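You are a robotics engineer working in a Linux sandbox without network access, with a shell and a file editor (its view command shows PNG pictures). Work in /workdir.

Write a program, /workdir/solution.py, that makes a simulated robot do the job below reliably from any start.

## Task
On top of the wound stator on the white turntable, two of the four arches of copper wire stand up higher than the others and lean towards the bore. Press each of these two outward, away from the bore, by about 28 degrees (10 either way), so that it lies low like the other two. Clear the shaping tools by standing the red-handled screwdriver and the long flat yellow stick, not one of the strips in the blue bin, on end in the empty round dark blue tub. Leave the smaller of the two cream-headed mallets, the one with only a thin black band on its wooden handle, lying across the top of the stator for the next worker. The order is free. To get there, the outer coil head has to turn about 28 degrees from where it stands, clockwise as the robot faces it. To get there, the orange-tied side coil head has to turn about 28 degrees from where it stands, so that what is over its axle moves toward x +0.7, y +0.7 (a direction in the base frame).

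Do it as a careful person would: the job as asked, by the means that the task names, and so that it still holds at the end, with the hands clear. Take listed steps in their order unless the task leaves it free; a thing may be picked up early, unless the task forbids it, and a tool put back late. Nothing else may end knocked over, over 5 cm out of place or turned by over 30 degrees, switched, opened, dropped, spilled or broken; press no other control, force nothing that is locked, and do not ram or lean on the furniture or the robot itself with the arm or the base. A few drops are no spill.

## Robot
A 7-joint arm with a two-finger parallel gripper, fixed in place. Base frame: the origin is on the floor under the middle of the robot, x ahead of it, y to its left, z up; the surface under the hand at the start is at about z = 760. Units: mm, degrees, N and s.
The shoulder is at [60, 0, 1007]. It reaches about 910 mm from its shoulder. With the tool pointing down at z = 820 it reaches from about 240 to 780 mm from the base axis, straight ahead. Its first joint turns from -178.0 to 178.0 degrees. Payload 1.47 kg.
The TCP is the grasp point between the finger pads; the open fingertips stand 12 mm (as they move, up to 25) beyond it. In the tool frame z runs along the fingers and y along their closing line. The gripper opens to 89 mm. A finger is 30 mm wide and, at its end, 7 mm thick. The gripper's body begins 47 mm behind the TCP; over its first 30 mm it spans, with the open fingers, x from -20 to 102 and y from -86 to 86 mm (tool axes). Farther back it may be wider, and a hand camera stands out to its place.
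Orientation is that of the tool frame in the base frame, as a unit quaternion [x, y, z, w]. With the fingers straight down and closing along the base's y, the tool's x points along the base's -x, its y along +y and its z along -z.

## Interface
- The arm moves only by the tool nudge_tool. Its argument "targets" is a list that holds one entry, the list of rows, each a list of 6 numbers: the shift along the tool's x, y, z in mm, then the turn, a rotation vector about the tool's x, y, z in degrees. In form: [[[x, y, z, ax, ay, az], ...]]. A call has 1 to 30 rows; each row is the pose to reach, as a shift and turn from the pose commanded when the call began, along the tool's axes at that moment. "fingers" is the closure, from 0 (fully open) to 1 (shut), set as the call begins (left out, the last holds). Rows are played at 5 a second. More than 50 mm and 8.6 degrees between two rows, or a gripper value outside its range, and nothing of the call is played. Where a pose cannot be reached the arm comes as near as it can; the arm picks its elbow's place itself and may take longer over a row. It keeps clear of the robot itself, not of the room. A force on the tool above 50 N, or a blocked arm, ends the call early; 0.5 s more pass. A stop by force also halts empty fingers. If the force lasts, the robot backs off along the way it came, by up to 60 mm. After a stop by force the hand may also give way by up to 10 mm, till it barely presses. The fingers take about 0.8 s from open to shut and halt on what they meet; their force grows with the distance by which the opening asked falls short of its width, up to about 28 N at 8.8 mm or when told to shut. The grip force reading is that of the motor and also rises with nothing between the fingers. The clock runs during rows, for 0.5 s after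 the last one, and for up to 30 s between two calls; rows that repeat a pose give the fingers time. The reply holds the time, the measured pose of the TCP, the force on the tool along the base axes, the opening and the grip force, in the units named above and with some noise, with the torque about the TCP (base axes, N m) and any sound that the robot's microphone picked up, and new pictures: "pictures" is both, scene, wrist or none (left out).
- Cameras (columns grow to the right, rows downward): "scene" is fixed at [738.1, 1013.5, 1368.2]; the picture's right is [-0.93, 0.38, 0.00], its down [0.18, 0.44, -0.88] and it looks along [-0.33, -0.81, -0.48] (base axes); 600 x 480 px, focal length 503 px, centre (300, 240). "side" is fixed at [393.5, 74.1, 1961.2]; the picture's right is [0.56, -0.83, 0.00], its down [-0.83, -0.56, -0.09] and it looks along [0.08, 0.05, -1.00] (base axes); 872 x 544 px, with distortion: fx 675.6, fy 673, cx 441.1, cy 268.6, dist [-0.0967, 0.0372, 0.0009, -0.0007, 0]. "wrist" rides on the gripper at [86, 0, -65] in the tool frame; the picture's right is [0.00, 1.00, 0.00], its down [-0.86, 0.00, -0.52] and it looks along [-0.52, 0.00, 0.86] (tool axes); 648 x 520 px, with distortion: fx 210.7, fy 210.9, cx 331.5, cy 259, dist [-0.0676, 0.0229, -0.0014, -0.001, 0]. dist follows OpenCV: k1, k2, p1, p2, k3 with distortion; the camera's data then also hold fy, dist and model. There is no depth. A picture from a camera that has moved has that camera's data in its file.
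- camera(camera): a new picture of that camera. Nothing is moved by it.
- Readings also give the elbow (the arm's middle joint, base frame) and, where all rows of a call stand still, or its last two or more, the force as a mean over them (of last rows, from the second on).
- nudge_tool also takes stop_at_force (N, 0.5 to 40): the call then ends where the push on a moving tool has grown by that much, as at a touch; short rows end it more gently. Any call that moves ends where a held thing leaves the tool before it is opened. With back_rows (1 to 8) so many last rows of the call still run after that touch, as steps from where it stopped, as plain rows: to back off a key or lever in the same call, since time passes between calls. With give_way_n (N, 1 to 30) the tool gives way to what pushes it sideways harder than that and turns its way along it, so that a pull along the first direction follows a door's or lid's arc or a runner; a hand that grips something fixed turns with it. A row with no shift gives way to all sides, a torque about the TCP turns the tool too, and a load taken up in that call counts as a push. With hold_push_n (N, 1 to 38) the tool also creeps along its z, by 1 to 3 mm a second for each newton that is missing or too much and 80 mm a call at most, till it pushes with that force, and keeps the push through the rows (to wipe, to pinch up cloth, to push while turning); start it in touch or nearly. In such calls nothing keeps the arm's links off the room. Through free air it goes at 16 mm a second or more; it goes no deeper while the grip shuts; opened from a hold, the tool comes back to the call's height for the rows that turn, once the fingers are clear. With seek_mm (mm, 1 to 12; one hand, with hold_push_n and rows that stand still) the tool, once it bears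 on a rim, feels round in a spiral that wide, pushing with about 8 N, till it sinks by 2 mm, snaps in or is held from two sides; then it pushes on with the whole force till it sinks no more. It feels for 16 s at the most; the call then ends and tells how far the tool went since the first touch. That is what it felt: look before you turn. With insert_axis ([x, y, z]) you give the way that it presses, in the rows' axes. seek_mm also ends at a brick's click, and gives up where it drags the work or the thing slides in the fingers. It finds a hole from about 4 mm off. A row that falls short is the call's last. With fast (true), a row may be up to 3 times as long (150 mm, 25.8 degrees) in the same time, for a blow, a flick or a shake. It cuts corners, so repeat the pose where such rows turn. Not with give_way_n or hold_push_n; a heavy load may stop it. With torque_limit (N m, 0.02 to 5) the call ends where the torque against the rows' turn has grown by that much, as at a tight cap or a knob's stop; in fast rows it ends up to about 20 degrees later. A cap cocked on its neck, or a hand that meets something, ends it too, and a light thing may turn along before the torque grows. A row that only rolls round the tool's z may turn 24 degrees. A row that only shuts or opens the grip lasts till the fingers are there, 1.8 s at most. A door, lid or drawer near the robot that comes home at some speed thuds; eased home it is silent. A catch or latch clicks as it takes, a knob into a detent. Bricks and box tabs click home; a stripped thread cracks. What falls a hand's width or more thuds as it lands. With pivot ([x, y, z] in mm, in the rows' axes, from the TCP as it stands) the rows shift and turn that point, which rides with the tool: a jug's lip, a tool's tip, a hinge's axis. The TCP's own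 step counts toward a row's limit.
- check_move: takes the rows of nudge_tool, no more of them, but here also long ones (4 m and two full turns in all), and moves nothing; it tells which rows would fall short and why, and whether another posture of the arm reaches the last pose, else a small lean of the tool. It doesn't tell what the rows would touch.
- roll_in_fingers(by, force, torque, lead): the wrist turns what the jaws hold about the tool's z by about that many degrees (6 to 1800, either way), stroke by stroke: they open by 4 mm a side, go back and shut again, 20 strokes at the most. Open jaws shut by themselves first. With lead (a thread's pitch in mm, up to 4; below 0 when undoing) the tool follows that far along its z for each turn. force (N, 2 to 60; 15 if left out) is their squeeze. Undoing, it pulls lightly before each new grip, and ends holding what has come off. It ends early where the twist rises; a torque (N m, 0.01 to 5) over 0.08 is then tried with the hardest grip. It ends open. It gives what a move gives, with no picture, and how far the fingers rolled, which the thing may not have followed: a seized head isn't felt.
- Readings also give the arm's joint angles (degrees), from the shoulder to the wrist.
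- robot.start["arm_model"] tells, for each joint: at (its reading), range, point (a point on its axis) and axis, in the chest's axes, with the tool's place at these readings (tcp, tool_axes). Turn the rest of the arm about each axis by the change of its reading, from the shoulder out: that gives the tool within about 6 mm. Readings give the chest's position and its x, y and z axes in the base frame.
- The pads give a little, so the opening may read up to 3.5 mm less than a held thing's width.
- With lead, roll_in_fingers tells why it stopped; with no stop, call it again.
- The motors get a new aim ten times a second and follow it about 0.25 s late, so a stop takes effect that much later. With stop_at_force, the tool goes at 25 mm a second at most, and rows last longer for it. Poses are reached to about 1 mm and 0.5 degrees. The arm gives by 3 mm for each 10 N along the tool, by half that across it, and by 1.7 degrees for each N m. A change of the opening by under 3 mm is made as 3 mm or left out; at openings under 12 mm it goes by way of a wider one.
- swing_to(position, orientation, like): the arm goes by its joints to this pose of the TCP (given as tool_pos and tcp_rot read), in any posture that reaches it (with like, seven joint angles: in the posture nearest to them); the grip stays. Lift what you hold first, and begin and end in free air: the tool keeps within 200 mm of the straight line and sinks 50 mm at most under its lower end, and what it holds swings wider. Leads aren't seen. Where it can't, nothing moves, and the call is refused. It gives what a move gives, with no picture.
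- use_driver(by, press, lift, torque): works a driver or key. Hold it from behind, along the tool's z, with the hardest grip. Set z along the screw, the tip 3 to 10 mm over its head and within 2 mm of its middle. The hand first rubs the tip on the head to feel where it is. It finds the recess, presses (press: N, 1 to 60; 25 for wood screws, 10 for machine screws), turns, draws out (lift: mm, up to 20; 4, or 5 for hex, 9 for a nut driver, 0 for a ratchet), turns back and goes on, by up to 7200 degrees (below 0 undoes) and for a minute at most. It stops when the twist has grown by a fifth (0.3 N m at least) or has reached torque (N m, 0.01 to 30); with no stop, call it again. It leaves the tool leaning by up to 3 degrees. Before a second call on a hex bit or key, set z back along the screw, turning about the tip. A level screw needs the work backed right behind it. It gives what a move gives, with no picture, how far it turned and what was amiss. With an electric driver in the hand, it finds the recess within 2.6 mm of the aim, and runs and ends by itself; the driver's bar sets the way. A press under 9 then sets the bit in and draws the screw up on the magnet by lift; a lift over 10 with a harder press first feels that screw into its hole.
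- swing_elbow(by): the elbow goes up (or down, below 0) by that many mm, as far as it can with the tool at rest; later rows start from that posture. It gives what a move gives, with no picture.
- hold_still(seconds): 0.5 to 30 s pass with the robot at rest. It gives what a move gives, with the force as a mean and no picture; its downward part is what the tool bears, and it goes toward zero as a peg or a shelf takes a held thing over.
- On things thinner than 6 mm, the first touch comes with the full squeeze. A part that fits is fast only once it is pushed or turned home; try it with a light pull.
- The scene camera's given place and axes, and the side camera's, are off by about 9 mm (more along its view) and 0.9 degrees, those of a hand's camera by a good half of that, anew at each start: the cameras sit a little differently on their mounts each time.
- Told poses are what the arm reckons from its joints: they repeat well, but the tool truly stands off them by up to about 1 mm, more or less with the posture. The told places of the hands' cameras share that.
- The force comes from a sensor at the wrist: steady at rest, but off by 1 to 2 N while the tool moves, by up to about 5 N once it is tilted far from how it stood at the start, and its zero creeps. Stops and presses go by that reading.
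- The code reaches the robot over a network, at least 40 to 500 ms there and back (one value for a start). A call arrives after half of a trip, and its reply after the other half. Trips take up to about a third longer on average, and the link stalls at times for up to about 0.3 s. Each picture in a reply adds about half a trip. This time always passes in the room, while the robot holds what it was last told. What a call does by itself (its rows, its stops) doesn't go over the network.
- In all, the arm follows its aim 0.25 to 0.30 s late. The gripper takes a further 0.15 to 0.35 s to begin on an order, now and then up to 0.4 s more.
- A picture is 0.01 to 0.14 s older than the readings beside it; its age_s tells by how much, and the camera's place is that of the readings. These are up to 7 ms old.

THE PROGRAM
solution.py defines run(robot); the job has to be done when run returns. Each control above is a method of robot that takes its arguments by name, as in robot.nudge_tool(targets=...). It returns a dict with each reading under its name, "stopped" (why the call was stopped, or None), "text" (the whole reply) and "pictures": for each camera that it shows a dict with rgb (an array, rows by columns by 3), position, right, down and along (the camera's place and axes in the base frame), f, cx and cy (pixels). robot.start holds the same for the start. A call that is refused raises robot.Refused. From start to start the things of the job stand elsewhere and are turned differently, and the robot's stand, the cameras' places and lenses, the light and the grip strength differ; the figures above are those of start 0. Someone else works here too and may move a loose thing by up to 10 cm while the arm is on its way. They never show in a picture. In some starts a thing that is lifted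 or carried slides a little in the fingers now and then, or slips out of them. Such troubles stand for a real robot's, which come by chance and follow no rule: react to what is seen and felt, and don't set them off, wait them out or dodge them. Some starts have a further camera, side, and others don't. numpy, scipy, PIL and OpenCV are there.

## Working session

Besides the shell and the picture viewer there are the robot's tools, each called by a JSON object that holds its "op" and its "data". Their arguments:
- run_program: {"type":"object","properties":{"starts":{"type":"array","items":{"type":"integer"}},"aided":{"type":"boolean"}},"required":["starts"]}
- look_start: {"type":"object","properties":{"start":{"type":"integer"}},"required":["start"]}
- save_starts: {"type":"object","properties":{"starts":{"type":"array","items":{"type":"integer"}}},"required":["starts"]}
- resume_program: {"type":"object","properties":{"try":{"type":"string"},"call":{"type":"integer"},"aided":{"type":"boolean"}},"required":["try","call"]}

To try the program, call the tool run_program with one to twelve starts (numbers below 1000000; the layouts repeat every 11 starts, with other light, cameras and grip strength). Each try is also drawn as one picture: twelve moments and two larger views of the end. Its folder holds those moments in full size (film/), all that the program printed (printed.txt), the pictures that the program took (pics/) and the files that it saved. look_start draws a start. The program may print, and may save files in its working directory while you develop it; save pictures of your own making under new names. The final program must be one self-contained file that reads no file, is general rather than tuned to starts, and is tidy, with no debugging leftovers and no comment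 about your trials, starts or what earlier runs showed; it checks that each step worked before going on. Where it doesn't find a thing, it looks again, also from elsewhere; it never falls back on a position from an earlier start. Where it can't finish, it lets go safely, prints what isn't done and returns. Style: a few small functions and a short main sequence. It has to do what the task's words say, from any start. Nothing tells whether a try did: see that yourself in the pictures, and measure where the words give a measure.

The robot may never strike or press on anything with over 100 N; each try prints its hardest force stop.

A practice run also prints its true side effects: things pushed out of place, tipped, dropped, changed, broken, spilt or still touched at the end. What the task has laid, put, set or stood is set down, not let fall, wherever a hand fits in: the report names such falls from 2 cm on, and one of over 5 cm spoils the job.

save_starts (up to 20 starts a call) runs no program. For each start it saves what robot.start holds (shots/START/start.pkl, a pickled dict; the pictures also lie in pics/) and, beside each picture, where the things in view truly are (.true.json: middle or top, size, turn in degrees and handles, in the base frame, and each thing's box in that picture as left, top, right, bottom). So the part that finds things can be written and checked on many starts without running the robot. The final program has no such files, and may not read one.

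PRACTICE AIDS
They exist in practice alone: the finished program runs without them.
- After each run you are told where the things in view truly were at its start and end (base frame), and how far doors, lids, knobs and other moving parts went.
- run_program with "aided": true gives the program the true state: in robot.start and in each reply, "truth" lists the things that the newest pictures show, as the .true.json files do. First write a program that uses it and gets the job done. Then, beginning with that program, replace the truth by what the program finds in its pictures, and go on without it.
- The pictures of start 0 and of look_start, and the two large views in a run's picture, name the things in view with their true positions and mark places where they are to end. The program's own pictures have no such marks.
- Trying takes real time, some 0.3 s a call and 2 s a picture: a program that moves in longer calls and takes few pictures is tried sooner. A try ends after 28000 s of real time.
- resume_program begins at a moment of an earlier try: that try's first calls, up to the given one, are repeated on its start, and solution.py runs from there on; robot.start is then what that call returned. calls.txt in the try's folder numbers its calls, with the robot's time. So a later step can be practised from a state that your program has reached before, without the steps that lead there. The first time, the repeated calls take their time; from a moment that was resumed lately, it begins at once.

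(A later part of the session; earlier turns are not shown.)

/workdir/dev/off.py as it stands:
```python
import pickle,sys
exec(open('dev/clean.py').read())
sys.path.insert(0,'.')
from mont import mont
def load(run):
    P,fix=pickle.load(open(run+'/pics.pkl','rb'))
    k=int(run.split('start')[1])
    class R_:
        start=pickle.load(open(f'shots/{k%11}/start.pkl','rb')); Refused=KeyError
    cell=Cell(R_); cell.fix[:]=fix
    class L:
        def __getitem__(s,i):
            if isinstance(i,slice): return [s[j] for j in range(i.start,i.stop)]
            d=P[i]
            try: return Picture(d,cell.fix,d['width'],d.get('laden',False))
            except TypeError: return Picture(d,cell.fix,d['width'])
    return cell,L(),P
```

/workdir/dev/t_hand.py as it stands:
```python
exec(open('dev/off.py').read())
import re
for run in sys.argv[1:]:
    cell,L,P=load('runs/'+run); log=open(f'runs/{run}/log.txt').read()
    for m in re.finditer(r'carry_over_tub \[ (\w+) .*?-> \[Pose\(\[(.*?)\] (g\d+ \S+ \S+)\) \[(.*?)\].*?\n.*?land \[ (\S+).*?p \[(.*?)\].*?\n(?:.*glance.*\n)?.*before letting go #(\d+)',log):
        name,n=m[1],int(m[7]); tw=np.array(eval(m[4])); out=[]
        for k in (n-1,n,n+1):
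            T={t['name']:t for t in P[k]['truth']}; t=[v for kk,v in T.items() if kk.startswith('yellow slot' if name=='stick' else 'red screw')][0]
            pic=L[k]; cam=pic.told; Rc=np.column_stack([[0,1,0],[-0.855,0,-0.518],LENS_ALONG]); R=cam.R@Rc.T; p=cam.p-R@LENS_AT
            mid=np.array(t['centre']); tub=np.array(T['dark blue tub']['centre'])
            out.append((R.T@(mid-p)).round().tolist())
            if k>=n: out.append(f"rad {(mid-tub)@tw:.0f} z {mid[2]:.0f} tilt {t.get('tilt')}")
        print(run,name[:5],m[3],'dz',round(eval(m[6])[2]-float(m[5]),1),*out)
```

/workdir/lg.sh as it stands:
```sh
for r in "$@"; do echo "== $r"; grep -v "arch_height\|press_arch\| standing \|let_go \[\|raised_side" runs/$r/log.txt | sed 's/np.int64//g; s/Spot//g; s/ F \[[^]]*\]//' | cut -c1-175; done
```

{"op": "run_program", "data": {"starts": [1,3,5,7,8,9], "aided": true}}

```text
start 1: the program ran to its end; ended at 376 s after 210 calls; force stops 0; side effects: none; picture: runs/015_start1/film.png
truly, at the start (base frame, mm): outer coil head middle [501.0, 118.0, 971.0], turned to -28.0 degrees (shut -30.0, open 14.0); orange-tied side coil head middle [494.0, 174.0, 973.0], turned to -28.0 degrees (shut -30.0, open 14.0); red screwdriver middle [311.0, 441.0, 769.0], turned -123.0 degrees; dark blue tub middle [453.0, 377.0, 803.0], turned -88.0 degrees; yellow slot stick middle [486.0, 538.0, 769.0], turned -85.0 degrees; small nylon mallet middle [521.0, -54.0, 774.0], turned -154.0 degrees; wound stator middle [468.0, 148.0, 872.0], turned -135.0 degrees; untied side coil head middle [438.0, 118.0, 964.0], turned to -0.0 degrees (shut -30.0, open 14.0); inner coil head middle [438.0, 182.0, 964.0], turned to -0.0 degrees (shut -30.0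, open 36.0); insulation paper strip middle [432.0, -49.0, 760.0], its own corners [[376.0, -33.0, 760.0], [375.0, -42.0, 760.0], [488.0, -65.0, 760.0], [490.0, -56.0, 760.0]], 100% lying open; turntable middle [470.0, 150.0, 776.0], turned to 0.0 degrees (shut 0.0, open 360.0); turntable base middle [470.0, 150.0, 765.0], turned -90.0 degrees; thread offcut middle [290.0, 127.0, 761.0]
truly, at the end (base frame, mm): outer coil head middle [510.0, 111.0, 961.0], turned to 1.2 degrees (shut -30.0, open 14.0); orange-tied side coil head middle [502.0, 183.0, 964.0], turned to 0.0 degrees (shut -30.0, open 14.0); red screwdriver middle [446.0, 400.0, 841.0], turned 2.0 degrees; dark blue tub middle [452.0, 377.0, 803.0], turned -88.0 degrees; yellow slot stick middle [441.0, 371.0, 815.0], turned -152.0 degrees; small nylon mallet middle [473.0, 126.0, 981.0], turned -87.0 degrees; wound stator middle [468.0, 148.0, 872.0], turned -134.0 degrees; untied side coil head middle [439.0, 117.0, 964.0], turned to -0.2 degrees (shut -30.0, open 14.0); inner coil head middle [438.0, 181.0, 964.0], turned to -0.1 degrees (shut -30.0, open 36.0); turntable middle [470.0, 150.0, 776.0], turned to 0.9 degrees (shut 0.0, open 360.0); turntable base middle [470.0, 150.0, 765.0], turned -90.0 degrees; insulation paper strip middle [647.0, 116.0, 760.0], its own corners [[652.0, 171.0, 760.0], [635.0, 62.0, 760.0], [641.0, 61.0, 760.0], [659.0, 170.0, 760.0]], 100% lying open; nylon shaping mandrel middle [726.0, 283.0, 832.0], turned -90.0 degrees; insulation paper strip middle [432.0, -49.0, 760.0], its own corners [[376.0, -33.0, 760.0], [375.0, -42.0, 760.0], [488.0, -65.0, 760.0], [490.0, -56.0, 760.0]], 100% lying open
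truly, parts that move: outer coil head turns from -30 (shut) to 14 (open) degrees: -28 at the start, -28 to 1.2 on the way, 1.2 at the end; orange-tied side coil head turns from -30 (shut) to 14 (open) degrees: -28 at the start, -28 to -0 on the way, 0 at the end; untied side coil head turns from -30 (shut) to 14 (open) degrees: -0 at the start, -0.2 to -0 on the way, -0.2 at the end; inner coil head turns from -30 (shut) to 36 (open) degrees: -0 at the start, -0.1 to -0 on the way, -0.1 at the end; turntable turns from 0 (shut) to 360 (open) degrees: 0 at the start, -1.2 to 4.5 on the way, 0.9 at the end; cradle roller turns from 0 (shut) to 360 (open) degrees: -0 at the start, -0 to -0 on the way, -0 at the end; tongs arm turns from 0 (shut) to 17 (open) degrees: -0 at the start, -0 to -0 on the way, -0 at the end; cradle roller turns from 0 (shut) to 360 (open) degrees: -0 at the start, -0 to -0 on the way, -0 at the end

start 3: the program ran to its end; ended at 672 s after 370 calls; force stops 0; side effects: none; picture: runs/015_start3/film.png
truly, at the start (base frame, mm): outer coil head middle [509.0, -271.0, 971.0], turned to -28.0 degrees (shut -30.0, open 14.0); orange-tied side coil head middle [543.0, -226.0, 973.0], turned to -28.0 degrees (shut -30.0, open 14.0); red screwdriver middle [576.0, 37.0, 769.0], turned -119.0 degrees; dark blue tub middle [629.0, -49.0, 803.0], turned -135.0 degrees; yellow slot stick middle [794.0, 37.0, 769.0], turned -130.0 degrees; small nylon mallet middle [401.0, -407.0, 774.0], turned 161.0 degrees; wound stator middle [506.0, -226.0, 872.0], turned -180.0 degrees; inner coil head middle [509.0, -181.0, 964.0], turned to -0.0 degrees (shut -30.0, open 36.0); untied side coil head middle [464.0, -226.0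, 964.0], turned to -0.0 degrees (shut -30.0, open 14.0); thread offcut middle [365.0, -115.0, 761.0]
truly, at the end (base frame, mm): outer coil head middle [516.0, -280.0, 963.0], turned to -1.8 degrees (shut -30.0, open 14.0); orange-tied side coil head middle [556.0, -221.0, 961.0], turned to 4.9 degrees (shut -30.0, open 14.0); red screwdriver middle [650.0, -37.0, 841.0], turned -40.0 degrees; dark blue tub middle [629.0, -49.0, 803.0], turned -135.0 degrees; yellow slot stick middle [608.0, -13.0, 836.0], turned 122.0 degrees; small nylon mallet middle [494.0, -245.0, 981.0], turned -134.0 degrees; wound stator middle [506.0, -227.0, 872.0], turned -173.0 degrees; untied side coil head middle [465.0, -232.0, 964.0], turned to -0.3 degrees (shut -30.0, open 14.0); inner coil head middle [504.0, -182.0, 964.0], turned to -0.2 degrees (shut -30.0, open 36.0); turntable middle [509.0, -226.0, 776.0], turned to 6.7 degrees (shut 0.0, open 360.0); insulation paper strip middle [342.0, -340.0, 760.0], its own corners [[313.0, -290.0, 760.0], [306.0, -295.0, 760.0], [370.0, -391.0, 760.0], [378.0, -386.0, 760.0]], 100% lying open; insulation paper strip middle [610.0, -375.0, 760.0], its own corners [[653.0, -340.0, 760.0], [563.0, -405.0, 760.0], [567.0, -410.0, 760.0], [657.0, -346.0, 760.0]], 100% lying open; thread offcut middle [365.0, -115.0, 761.0]; nylon shaping mandrel middle [784.0, -313.0, 832.0], turned -135.0 degrees
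truly, parts that move: outer coil head turns from -30 (shut) to 14 (open) degrees: -28 at the start, -28 to -1.8 on the way, -1.8 at the end; orange-tied side coil head turns from -30 (shut) to 14 (open) degrees: -28 at the start, -28 to 4.9 on the way, 4.9 at the end; inner coil head turns from -30 (shut) to 36 (open) degrees: -0 at the start, -0.2 to -0 on the way, -0.2 at the end; untied side coil head turns from -30 (shut) to 14 (open) degrees: -0 at the start, -0.3 to -0 on the way, -0.3 at the end; turntable turns from 0 (shut) to 360 (open) degrees: 0 at the start, -0.7 to 6.7 on the way, 6.7 at the end; long-nose pliers handle turns from 0 (shut) to 32 (open) degrees: 0 at the start, 0 to 0 on the way, 0 at the end; cradle roller turns from 0 (shut) to 360 (open) degrees: -0 at the start, -0 to -0 on the way, -0 at the end; tongs arm turns from 0 (shut) to 17 (open) degrees: -0 at the start, -0 to -0 on the way, -0 at the end

start 5: the program ran to its end; ended at 508 s after 249 calls; force stops 0; side effects: none; picture: runs/015_start5/film.png
truly, at the start (base frame, mm): outer coil head middle [501.0, 118.0, 971.0], turned to -28.0 degrees (shut -30.0, open 14.0); orange-tied side coil head middle [494.0, 174.0, 973.0], turned to -28.0 degrees (shut -30.0, open 14.0); red screwdriver middle [326.0, 371.0, 769.0], turned -96.0 degrees; dark blue tub middle [423.0, 348.0, 803.0], turned -18.0 degrees; yellow slot stick middle [486.0, 537.0, 769.0], turned -85.0 degrees; small nylon mallet middle [521.0, -54.0, 774.0], turned -154.0 degrees; wound stator middle [468.0, 148.0, 872.0], turned -135.0 degrees; inner coil head middle [438.0, 182.0, 964.0], turned to -0.0 degrees (shut -30.0, open 36.0); untied side coil head middle [438.0, 118.0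, 964.0], turned to -0.0 degrees (shut -30.0, open 14.0); thread offcut middle [290.0, 127.0, 761.0]
truly, at the end (base frame, mm): outer coil head middle [509.0, 111.0, 962.0], turned to -0.0 degrees (shut -30.0, open 14.0); orange-tied side coil head middle [502.0, 182.0, 964.0], turned to -1.8 degrees (shut -30.0, open 14.0); red screwdriver middle [450.0, 347.0, 841.0], turned 1.0 degrees; dark blue tub middle [423.0, 348.0, 803.0], turned -18.0 degrees; yellow slot stick middle [382.0, 358.0, 836.0], turned 164.0 degrees; small nylon mallet middle [472.0, 125.0, 982.0], turned -90.0 degrees; wound stator middle [468.0, 148.0, 872.0], turned -135.0 degrees; untied side coil head middle [438.0, 118.0, 964.0], turned to -0.3 degrees (shut -30.0, open 14.0); inner coil head middle [439.0, 182.0, 964.0], turned to -0.2 degrees (shut -30.0, open 36.0); turntable middle [470.0, 150.0, 776.0], turned to -0.1 degrees (shut 0.0, open 360.0); turntable base middle [470.0, 150.0, 765.0], turned -90.0 degrees; insulation paper strip middle [647.0, 116.0, 760.0], its own corners [[652.0, 171.0, 760.0], [635.0, 62.0, 760.0], [641.0, 61.0, 760.0], [659.0, 170.0, 760.0]], 100% lying open; nylon shaping mandrel middle [726.0, 283.0, 832.0], turned -90.0 degrees; insulation paper strip middle [432.0, -49.0, 760.0], its own corners [[376.0, -33.0, 760.0], [375.0, -42.0, 760.0], [488.0, -65.0, 760.0], [490.0, -56.0, 760.0]], 100% lying open
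truly, parts that move: outer coil head turns from -30 (shut) to 14 (open) degrees: -28 at the start, -28 to -0 on the way, -0 at the end; orange-tied side coil head turns from -30 (shut) to 14 (open) degrees: -28 at the start, -28 to -1.8 on the way, -1.8 at the end; inner coil head turns from -30 (shut) to 36 (open) degrees: -0 at the start, -0.2 to -0 on the way, -0.2 at the end; untied side coil head turns from -30 (shut) to 14 (open) degrees: -0 at the start, -0.3 to -0 on the way, -0.3 at the end; turntable turns from 0 (shut) to 360 (open) degrees: 0 at the start, -1.6 to 3.7 on the way, -0.1 at the end; cradle roller turns from 0 (shut) to 360 (open) degrees: -0 at the start, -0 to -0 on the way, -0 at the end; cradle roller turns from 0 (shut) to 360 (open) degrees: -0 at the start, -0 to -0 on the way, -0 at the end; cradle roller turns from 0 (shut) to 360 (open) degrees: -0 at the start, -0 to -0 on the way, -0 at the end

start 7: the program ran to its end; ended at 380 s after 208 calls; force stops 0; side effects: none; picture: runs/015_start7/film.png
truly, at the start (base frame, mm): outer coil head middle [451.0, 68.0, 971.0], turned to -28.0 degrees (shut -30.0, open 14.0); orange-tied side coil head middle [444.0, 124.0, 973.0], turned to -28.0 degrees (shut -30.0, open 14.0); red screwdriver middle [245.0, 263.0, 769.0], turned -69.0 degrees; dark blue tub middle [362.0, 326.0, 803.0], turned -11.0 degrees; yellow slot stick middle [436.0, 487.0, 769.0], turned -85.0 degrees; small nylon mallet middle [471.0, -104.0, 774.0], turned -154.0 degrees; wound stator middle [418.0, 98.0, 872.0], turned -135.0 degrees; inner coil head middle [388.0, 132.0, 964.0], turned to -0.0 degrees (shut -30.0, open 36.0); untied side coil head middle [388.0, 68.0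, 964.0], turned to -0.0 degrees (shut -30.0, open 14.0); orange tie scrap middle [322.0, 477.0, 760.0], its own corners [[317.0, 493.0, 760.0], [317.0, 478.0, 760.0], [327.0, 462.0, 760.0], [326.0, 493.0, 760.0]], 100% lying open; flat file middle [399.0, 501.0, 767.0], turned -7.0 degrees
truly, at the end (base frame, mm): outer coil head middle [458.0, 60.0, 962.0], turned to -1.3 degrees (shut -30.0, open 14.0); orange-tied side coil head middle [453.0, 132.0, 963.0], turned to 1.3 degrees (shut -30.0, open 14.0); red screwdriver middle [366.0, 344.0, 841.0], turned -25.0 degrees; dark blue tub middle [361.0, 322.0, 803.0], turned -15.0 degrees; yellow slot stick middle [350.0, 318.0, 816.0], turned -171.0 degrees; small nylon mallet middle [422.0, 75.0, 981.0], turned -89.0 degrees; wound stator middle [418.0, 98.0, 872.0], turned -136.0 degrees; untied side coil head middle [387.0, 69.0, 964.0], turned to -0.2 degrees (shut -30.0, open 14.0); inner coil head middle [389.0, 132.0, 964.0], turned to -0.1 degrees (shut -30.0, open 36.0); turntable middle [420.0, 100.0, 776.0], turned to -1.3 degrees (shut 0.0, open 360.0); turntable base middle [420.0, 100.0, 765.0], turned -90.0 degrees; nylon shaping mandrel middle [676.0, 233.0, 832.0], turned -90.0 degrees; insulation paper strip middle [597.0, 66.0, 760.0], its own corners [[602.0, 121.0, 760.0], [585.0, 12.0, 760.0], [591.0, 11.0, 760.0], [609.0, 120.0, 760.0]], 100% lying open; insulation paper strip middle [382.0, -99.0, 760.0], its own corners [[326.0, -83.0, 760.0], [324.0, -92.0, 760.0], [438.0, -115.0, 760.0], [440.0, -106.0, 760.0]], 100% lying open
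truly, parts that move: outer coil head turns from -30 (shut) to 14 (open) degrees: -28 at the start, -28 to -1.3 on the way, -1.3 at the end; orange-tied side coil head turns from -30 (shut) to 14 (open) degrees: -28 at the start, -28 to 1.3 on the way, 1.3 at the end; inner coil head turns from -30 (shut) to 36 (open) degrees: -0 at the start, -0.1 to -0 on the way, -0.1 at the end; untied side coil head turns from -30 (shut) to 14 (open) degrees: -0 at the start, -0.3 to -0 on the way, -0.2 at the end; turntable turns from 0 (shut) to 360 (open) degrees: 0 at the start, -3.8 to 2.9 on the way, -1.3 at the end; cradle roller turns from 0 (shut) to 360 (open) degrees: -0 at the start, -0 to -0 on the way, -0 at the end; tongs arm turns from 0 (shut) to 17 (open) degrees: -0 at the start, -0 to -0 on the way, -0 at the end; cradle roller turns from 0 (shut) to 360 (open) degrees: -0 at the start, -0 to -0 on the way, -0 at the end

start 8: the program ran to its end; ended at 501 s after 237 calls; force stops 0; side effects: none; picture: runs/015_start8/film.png
truly, at the start (base frame, mm): outer coil head middle [438.0, -271.0, 971.0], turned to -28.0 degrees (shut -30.0, open 14.0); orange-tied side coil head middle [473.0, -226.0, 973.0], turned to -28.0 degrees (shut -30.0, open 14.0); red screwdriver middle [570.0, 103.0, 769.0], turned -46.0 degrees; dark blue tub middle [535.0, -35.0, 803.0], turned -106.0 degrees; yellow slot stick middle [724.0, 37.0, 769.0], turned -130.0 degrees; small nylon mallet middle [330.0, -407.0, 774.0], turned 161.0 degrees; wound stator middle [435.0, -226.0, 872.0], turned -180.0 degrees; inner coil head middle [438.0, -181.0, 964.0], turned to -0.0 degrees (shut -30.0, open 36.0); untied side coil head middle [393.0,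 -226.0, 964.0], turned to -0.0 degrees (shut -30.0, open 14.0)
truly, at the end (base frame, mm): outer coil head middle [439.0, -281.0, 963.0], turned to -1.7 degrees (shut -30.0, open 14.0); orange-tied side coil head middle [483.0, -226.0, 965.0], turned to -2.6 degrees (shut -30.0, open 14.0); red screwdriver middle [556.0, -30.0, 841.0], turned -74.0 degrees; dark blue tub middle [532.0, -35.0, 803.0], turned -109.0 degrees; yellow slot stick middle [513.0, 2.0, 836.0], turned 123.0 degrees; small nylon mallet middle [420.0, -243.0, 982.0], turned -139.0 degrees; wound stator middle [435.0, -226.0, 872.0], turned -180.0 degrees; untied side coil head middle [393.0, -227.0, 964.0], turned to -0.3 degrees (shut -30.0, open 14.0); inner coil head middle [439.0, -182.0, 964.0], turned to -0.2 degrees (shut -30.0, open 36.0); turntable middle [439.0, -226.0, 776.0], turned to 0.2 degrees (shut 0.0, open 360.0); turntable base middle [439.0, -226.0, 765.0], turned -135.0 degrees; insulation paper strip middle [539.0, -375.0, 760.0], its own corners [[582.0, -340.0, 760.0], [493.0, -405.0, 760.0], [497.0, -410.0, 760.0], [586.0, -346.0, 760.0]], 100% lying open; nylon shaping mandrel middle [714.0, -313.0, 832.0], turned -135.0 degrees; insulation paper strip middle [271.0, -340.0, 760.0], its own corners [[242.0, -290.0, 760.0], [235.0, -295.0, 760.0], [299.0, -391.0, 760.0], [307.0, -386.0, 760.0]], 100% lying open
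truly, parts that move: outer coil head turns from -30 (shut) to 14 (open) degrees: -28 at the start, -28 to -1.7 on the way, -1.7 at the end; orange-tied side coil head turns from -30 (shut) to 14 (open) degrees: -28 at the start, -28 to -2.6 on the way, -2.6 at the end; inner coil head turns from -30 (shut) to 36 (open) degrees: -0 at the start, -0.2 to -0 on the way, -0.2 at the end; untied side coil head turns from -30 (shut) to 14 (open) degrees: -0 at the start, -0.3 to -0 on the way, -0.3 at the end; turntable turns from 0 (shut) to 360 (open) degrees: 0 at the start, -2.8 to 4.7 on the way, 0.2 at the end; cradle roller turns from 0 (shut) to 360 (open) degrees: -0 at the start, -0 to -0 on the way, -0 at the end; tongs arm turns from 0 (shut) to 17 (open) degrees: -0 at the start, -0 to -0 on the way, -0 at the end; cradle roller turns from 0 (shut) to 360 (open) degrees: -0 at the start, -0 to -0 on the way, -0 at the end

start 9: the program ran to its end; ended at 451 s after 215 calls; force stops 0; side effects: none; picture: runs/015_start9/film.png
truly, at the start (base frame, mm): outer coil head middle [509.0, -341.0, 971.0], turned to -28.0 degrees (shut -30.0, open 14.0); orange-tied side coil head middle [543.0, -297.0, 973.0], turned to -28.0 degrees (shut -30.0, open 14.0); red screwdriver middle [548.0, -17.0, 769.0], turned -148.0 degrees; dark blue tub middle [629.0, -120.0, 803.0], turned -135.0 degrees; yellow slot stick middle [794.0, -34.0, 769.0], turned -130.0 degrees; small nylon mallet middle [401.0, -478.0, 774.0], turned 161.0 degrees; wound stator middle [506.0, -297.0, 872.0], turned -180.0 degrees; untied side coil head middle [464.0, -297.0, 964.0], turned to -0.0 degrees (shut -30.0, open 14.0); inner coil head middle [509.0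, -252.0, 964.0], turned to -0.0 degrees (shut -30.0, open 36.0)
truly, at the end (base frame, mm): outer coil head middle [511.0, -351.0, 963.0], turned to -2.3 degrees (shut -30.0, open 14.0); orange-tied side coil head middle [553.0, -295.0, 966.0], turned to -5.5 degrees (shut -30.0, open 14.0); red screwdriver middle [623.0, -108.0, 841.0], turned -78.0 degrees; dark blue tub middle [622.0, -129.0, 803.0], turned -149.0 degrees; yellow slot stick middle [607.0, -145.0, 818.0], turned -84.0 degrees; small nylon mallet middle [493.0, -313.0, 983.0], turned -134.0 degrees; wound stator middle [506.0, -297.0, 872.0], turned -178.0 degrees; untied side coil head middle [464.0, -299.0, 964.0], turned to -0.4 degrees (shut -30.0, open 14.0); inner coil head middle [508.0, -253.0, 964.0], turned to -0.2 degrees (shut -30.0, open 36.0); turntable middle [509.0, -297.0, 776.0], turned to 2.0 degrees (shut 0.0, open 360.0); insulation paper strip middle [342.0, -411.0, 760.0], its own corners [[313.0, -360.0, 760.0], [306.0, -365.0, 760.0], [370.0, -462.0, 760.0], [378.0, -457.0, 760.0]], 100% lying open; insulation paper strip middle [610.0, -446.0, 760.0], its own corners [[653.0, -411.0, 760.0], [563.0, -476.0, 760.0], [567.0, -481.0, 760.0], [657.0, -417.0, 760.0]], 100% lying open; thread offcut middle [365.0, -186.0, 761.0]
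truly, parts that move: outer coil head turns from -30 (shut) to 14 (open) degrees: -28 at the start, -28 to -2.3 on the way, -2.3 at the end; orange-tied side coil head turns from -30 (shut) to 14 (open) degrees: -28 at the start, -28 to -5.5 on the way, -5.5 at the end; untied side coil head turns from -30 (shut) to 14 (open) degrees: -0 at the start, -0.4 to -0 on the way, -0.4 at the end; inner coil head turns from -30 (shut) to 36 (open) degrees: -0 at the start, -0.2 to -0 on the way, -0.2 at the end; turntable turns from 0 (shut) to 360 (open) degrees: 0 at the start, -4 to 2.9 on the way, 2 at the end; long-nose pliers handle turns from 0 (shut) to 32 (open) degrees: 0 at the start, 0 to 0 on the way, 0 at the end; cradle roller turns from 0 (shut) to 360 (open) degrees: -0 at the start, -0 to -0 on the way, -0 at the end; tongs arm turns from 0 (shut) to 17 (open) degrees: -0 at the start, -0 to -0 on the way, -0 at the end
```

```bash
cd /workdir; python dev/t_hand.py 015_start1 015_start3 015_start5 015_start7 015_start8 015_start9 | cut -c5-; for r in 1 3 5 7 8 9; do echo == $r; grep -a "!!\|swing\|stop:" runs/015_start$r/log.txt | grep -v "stand_tool\|lay_m" | sed 's/np.int64//g; s/ F \[[^]]*\]//; s/\.[0-9]\([],]\)/\1/g' | cut -c1-170; done; grep -a "before letting" runs/015_start[179]/log.txt | cut -c6-130
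```

```text
start1 screw g84 az30 camz-1.0 dz 0.5 [31.0, -1.0, 26.0] [32.0, 1.0, 25.0] rad 25 z 842 tilt 92 [32.0, 1.0, 28.0] rad 24 z 841 tilt 90
start1 stick g91 az30 camz-1.0 dz 0.1 [37.0, -1.0, 26.0] [39.0, 1.0, 25.0] rad 45 z 836 tilt 95 [61.0, 2.0, 57.0] rad 13 z 815 tilt 136
start3 screw g92 az-45 camz1.0 dz 0.0 [-35.0, 0.0, 15.0] [-34.0, 1.0, 17.0] rad 22 z 842 tilt 89 [-35.0, 1.0, 18.0] rad 23 z 841 tilt 90
start3 stick g100 az-60 camz1.0 dz -4.1 [-36.0, 0.0, 19.0] [-36.0, 1.0, 20.0] rad 43 z 836 tilt 97 [-36.0, 1.0, 20.0] rad 43 z 836 tilt 97
start5 screw g64 az30 camz-0.9 dz 0.6 [28.0, -1.0, 41.0] [29.0, -0.0, 41.0] rad 25 z 842 tilt 92 [29.0, -0.0, 43.0] rad 27 z 841 tilt 90
start5 stick g103 az-15 camz1.0 dz -0.9 [-40.0, 0.0, 16.0] [-39.0, -0.0, 16.0] rad 44 z 836 tilt 97 [-39.0, -0.0, 16.0] rad 44 z 836 tilt 98
start7 screw g92 az-0 camz1.0 dz -0.1 [-34.0, 0.0, 17.0] [-34.0, 0.0, 17.0] rad 22 z 842 tilt 90 [-35.0, 0.0, 17.0] rad 22 z 841 tilt 90
start7 stick g81 az15 camz1.0 dz 0.5 [-39.0, -0.0, 36.0] [-39.0, -1.0, 36.0] rad 45 z 836 tilt 95 [-54.0, 4.0, 70.0] rad 12 z 816 tilt 136
start8 screw g83 az-45 camz1.0 dz -0.6 [-31.0, 1.0, 25.0] [-32.0, -1.0, 26.0] rad 23 z 842 tilt 92 [-33.0, -1.0, 28.0] rad 25 z 841 tilt 90
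start8 stick g92 az-60 camz1.0 dz -6.5 [-39.0, 0.0, 26.0] [-34.0, -0.0, 27.0] rad 43 z 836 tilt 97 [-34.0, -0.0, 27.0] rad 43 z 836 tilt 97
start9 screw g94 az-45 camz1.0 dz -0.2 [-34.0, 0.0, 16.0] [-34.0, -1.0, 17.0] rad 24 z 842 tilt 92 [-35.0, -1.0, 20.0] rad 21 z 841 tilt 90
start9 stick g81 az-0 camz-1.0 dz -0.6 [39.0, 1.0, 35.0] [38.0, -0.0, 35.0] rad 40 z 836 tilt 95 [38.0, -6.0, 34.0] rad 42 z 836 tilt 96
== 1
== 3
40.7   refused swing, glided Pose([422, -190, 1095] g51 az-24 camz0.8) [-21, -47, -7, 158, -5, 18, -0]
285.7   stop: the held thing left the tool; the commanded pose is now the  | p [602, 148, 1055] w 0.0
285.7 !! swing Pose([634, -51, 1060] g83 az-0 camz1.0) [-10, 9, 0, 143, -12, -56, 5] from [-74, 20, 86, 146, -14, -38, -13] Trouble('the arm was stopped on its way')
285.7 !! carry_over_tub [ screwdriver foot-43 Pose([660, 84, 789] g10 az-165 camz-0.2)] Trouble('the arm was stopped on its way') | p [602, 148, 1055] w 0.0 
338.4   stop: stopped in row 5: the held thing left the tool; the commande | p [627, 77, 850] w 0.0
338.4 !! pick_up [ screwdriver Grasp((0, -1, 0) [8, 33, 0, 103, 0, 44, -120])] Trouble('the thing is not in the fingers') | p [627, 77, 850] w 0.0 
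338.4 !! turn_round [ screwdriver] Trouble('the thing is not in the fingers') | p [627, 77, 850] w 0.0 
== 5
170.8 !! pick_up [ screwdriver Grasp((68, 1, (-30)) [52, 6, 0, 148, 89, 15, 62])] Trouble('the red screwdriver has been moved') | p [322, 323, 849] w 28.1 
316.2 !! pick_up [ stick Grasp((-40, -1, np.float64(10.0)) [47, 44, 0, 86, 11, 44, 124])] Trouble('the yellow stick has been moved') | p [490, 495, 847] w 40.6 
== 7
== 8
195.3   stop: stopped in row 5: the held thing left the tool; the commande | p [591, 79, 850] w 0.0
195.3 !! pick_up [ screwdriver Grasp((68, 1, (0)) [9, 27, 0, 113, 0, 40, 54])] Trouble('the thing is not in the fingers') | p [591, 79, 850] w 0.0 
264.7   swing off [30, 16, 0, 131, 81, -76, -32] [-70, -80, 82, 151, 20, 3, 58]
294.2   refused swing, glided Pose([486, -17, 1007] g43 az-35 camz0.7) [-63, -68, 65, 149, 59, 40, 3]
294.2   swing off [-44, -44, 50, 153, 13, 23, 35] [-63, -68, 65, 149, 59, 40, 3]
== 9
015_start1/log.txt:198.3   before letting go #20 [51.8, 15.2, 5.5, 147.1, -151.0, 69.6, -10.0] room 16
015_start1/log.txt:282.5   before letting go #33 [59.3, 14.3, 1.3, 158.2, -149.1, 84.4, -4.2] room 7
015_start1/log.txt:361.3   before letting go #46 [20.1, -5.6, 2.0, 118.9, -2.7, 67.4, 110.9] room -7
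015_start7/log.txt:198.5   before letting go #20 [80.5, 25.0, 3.2, 140.6, -97.3, 91.9, 165.3] room 15
015_start7/log.txt:283.2   before letting go #33 [98.9, 40.4, -4.9, 154.1, 77.0, -80.9, 15.2] room 37
015_start7/log.txt:363.2   before letting go #46 [18.0, -17.7, 0.0, 130.8, -3.1, 67.9, 108.8] room -8
015_start9/log.txt:234.6   before letting go #20 [4.5, 30.1, 8.1, 133.4, -124.4, 88.0, 163.9] room 15
015_start9/log.txt:337.7   before letting go #33 [-18.5, 8.5, -4.0, 152.2, 155.0, 63.7, 8.7] room 12
015_start9/log.txt:431.1   before letting go #46 [-29.9, 12.8, -1.8, 96.7, -2.8, 70.7, 103.1] room -7
```

```bash
cd /workdir; ls; ls dev; wc -l dev/p*.py; cat dev/p0_head.py; cat dev/p1_arm2.py
```

```text
all.txt
dev
lg.sh
mont.py
pics
pm.py
runs
shots
solution.py
start0
sub.py
v
base.py
build.sh
cal0.py
clean.py
e1.py
e10.py
e2.py
e3.py
e4.py
e5.py
e6.py
e7.py
e7h.py
e8.py
e9.py
hand.py
off.py
p0_head.py
p1_arm.py
p1_arm2.py
p2_eye.py
p3_room.py
p4_job.py
p9_log.py
shots.py
st0.py
t_2.py
t_arch.py
t_col.py
t_eye.py
t_hand.py
t_ik.py
t_m.py
t_plan.py
t_sg.py
t_shape.py
t_sw.py
t_v.py
   81 dev/p0_head.py
  152 dev/p1_arm.py
  109 dev/p1_arm2.py
  237 dev/p2_eye.py
  180 dev/p3_room.py
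  356 dev/p4_job.py
   77 dev/p9_log.py
 1192 total
"""Press the stator's two raised coil heads down, stand the shaping tools in the tub, lay the mallet on top.

Everything is found with the wrist camera. Lengths are in mm and angles in degrees, in the robot's base frame.
"""
import contextlib
import itertools
from collections import namedtuple

import cv2
import numpy as np
from scipy.optimize import least_squares, minimize
from scipy.spatial.transform import Rotation

UP = np.array([0.0, 0.0, 1.0])
FLAT = np.array([1.0, 1.0, 0.0])

OPENING = 89.0
FINGERTIP = 24.0
LENS_AT = np.array([86.0, 0.0, -65.0])
LENS_ALONG = np.array([-0.518, 0.0, 0.855])

BENCH = 760.0
TUB_FLOOR, TUB_RIM = BENCH + 4, BENCH + 85
TUB_RADIUS, TUB_MOUTH, TUB_TAPER = 49.5, 47.0, 6.5
COILS, LOW_CREST, HIGH_CREST = BENCH + 208, BENCH + 216, BENCH + 233

Pose = namedtuple("Pose", "p R")


class Trouble(Exception):
    """A step did not go as it should."""


# ---------------------------------------------------------------- geometry

def unit(v):
    return np.asarray(v, float) / np.linalg.norm(v)


def heading(angle):
    angle = np.radians(angle)
    return np.stack([np.cos(angle), np.sin(angle), np.zeros_like(angle)], -1)


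def bearing(v):
    return np.degrees(np.arctan2(v[..., 1], v[..., 0]))


def spread(v):
    """The horizontal length of vectors."""
    return np.hypot(v[..., 0], v[..., 1])


def wrap(angle):
    return (angle + 180) % 360 - 180


def turn(axis, angle):
    return Rotation.from_rotvec(np.asarray(axis) * angle, degrees=True).as_matrix()


def level(point, z):
    return np.array([point[0], point[1], z])


def raised(pose, by):
    return Pose(pose.p + UP * by, pose.R)


def tilted(toward, tilt):
    """Tool axes with the camera on the side `toward` and the fingers swung that way from straight down."""
    down = np.column_stack([toward, np.cross(-UP, toward), -UP])
    return turn(down[:, 1], tilt) @ down


def grid(centre, half, step):
    """A level square of points round a centre."""
    x, y = np.meshgrid(*[np.arange(-half, half + step / 2, step)] * 2)
    return centre + np.dstack([x, y, np.zeros_like(x)])


# ---------------------------------------------------------------- the arm

class Arm:
    """Moves in base coordinates, and keeps the newest readings."""

    def __init__(self, robot):
        self.robot = robot
        self.model = {key: np.array(value, float) for key, value in robot.start["arm_model"].items()}
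        self.chest = np.array(robot.start["chest position"], float)
        self.read(robot.start)

    def read(self, reply):
        self.reply = reply
        self.p = np.array(reply["tool_pos"], float)
        self.R = Rotation.from_quat(reply["tcp_rot"]).as_matrix()
        self.joints = np.array(reply["joint angles"], float)
        self.width = reply["gripper_width"]
        return bool(reply["stopped"])

    def play(self, shifts, turns=0, **options):
        """Plays shifts and turns from the commanded pose; True if the call was stopped early."""
        rows = np.hstack([shifts @ self.R, (turns + np.zeros_like(shifts)) @ self.R])
        return self.read(self.robot.nudge_tool(targets=[rows.tolist()], **options))

    def slide(self, shift, step=15.0, twist=(0, 0, 0), **options):
        """Goes straight, by about `step` a row, and settles; True if stopped on the way."""
        count = int(np.clip(np.ceil(max(np.linalg.norm(shift) / step, np.linalg.norm(twist) / 6)), 1, 29))
        shares = np.minimum(np.arange(1, count + 2) / count, 1)
        return self.play(np.outer(shares, shift), np.outer(shares, twist), **options)

    def glide(self, pose):
        """Goes straight to a pose."""
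        if self.slide(pose.p - self.p, 25, Rotation.from_matrix(pose.R @ self.R.T).as_rotvec(degrees=True)):
            raise Trouble("the arm was stopped on its way")
        if np.linalg.norm(pose.p - self.p) > 15:
            raise Trouble("the arm falls short of a place")

    def touch(self, lowest, expected=np.inf, step=2.0):
        """Lowers the tool till it meets something; True if it does. An unexpected touch is felt for again."""
        for _ in range(3):
            if not self.slide(UP * (lowest - self.p[2]), step, stop_at_force=3.0):
                return False
            if abs(self.p[2] - expected) < 2.5:
                break
            expected = self.p[2]
        return True

    def land(self, z, slack):
        """Lowers the tool onto a support that is due at height z."""
        if self.touch(z + slack + 3, step=5.0):
            raise Trouble("something is in the way")
        if not self.touch(z - slack - 3, z, step=1.5):
            raise Trouble("no support is felt")

    def grip(self, width):
        self.play(np.zeros((5, 3)), fingers=float(np.clip(1 - width / OPENING, 0, 1)))

    def swing(self, pose, joints):
        """Goes to a pose by the joints; where that is refused, the arm finds its own posture on a straight line."""
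        try:
            reply = self.robot.swing_to(position=pose.p.tolist(), like=joints.tolist(),
                                        orientation=Rotation.from_matrix(pose.R).as_quat().tolist())
        except self.robot.Refused:
            return self.glide(pose)
        if self.read(reply):
            raise Trouble("the arm was stopped on its way")

    def chain(self, joints):
        """The tool's pose, and a point and the axis of each joint, at these joint angles."""
        model, R, t = self.model, np.eye(3), self.chest
        turns = Rotation.from_rotvec(model["axis"] * (joints - model["at"])[:, None], degrees=True).as_matrix()
        points, axes = [], []
        for point, axis, step in zip(model["point"], model["axis"], turns):
            points.append(R @ point + t)
            axes.append(R @ axis)
            R, t = R @ step, R @ (point - step @ point) + t
        return Pose(R @ model["tcp"] + t, R @ model["tool_axes"].T), np.array(points), np.array(axes)

    def solve(self, pose, seed):
        """Joint angles near `seed` for a pose, or None. With no orientation asked, the wrist stays as it is."""
        joints, free = np.array(seed, float), [0, 1, 3] if pose.R is None else [0, 1, 3, 4, 5, 6]
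        for _ in range(40):
            now, points, axes = self.chain(joints)
            twist = [] if pose.R is None else Rotation.from_matrix(pose.R @ now.R.T).as_rotvec()
            error = np.r_[(pose.p - now.p) / 300, twist]
            if np.linalg.norm(error) < 2e-3:
                return wrap(joints)
            J = np.hstack([np.cross(axes, now.p - points) / 300, axes]).T[:len(free), free]
            change = np.degrees(J.T @ np.linalg.solve(J @ J.T + 1e-3 * np.eye(len(free)), error))
            joints[free] += change * min(1, 25 / np.abs(change).max())
        return None

    def margin(self, joints):
        """How far the nearest joint is from its limit, or the elbow from folded or stretched."""
        if joints is None:
            return -np.inf
        low, high = self.model["range"].T
        return min((joints - low).min(), (high - joints).min(), 172 - joints[3], joints[3] - 20, joints[1] + 62)

    def posture(self, pose):
        """The most comfortable joint angles for a pose, with the elbow on top, or None."""
        base = bearing(pose.p - 250 * pose.R[:, 2])
        roll = wrap(base - bearing(pose.R[:, 0] + pose.R[:, 2] * pose.R[2, 0]))
        wrists = (0, 60), (70, 60), (-70, 60), (0, -40)
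        found = [self.solve(pose, [base, 0, 0, 100, side, bend, wrap(roll - side / 2)]) for side, bend in wrists]
        return max((joints for joints in found if self.margin(joints) > 5), default=None,
                   key=lambda joints: min(self.margin(joints), 30) - abs(joints[4]) / 10)
```

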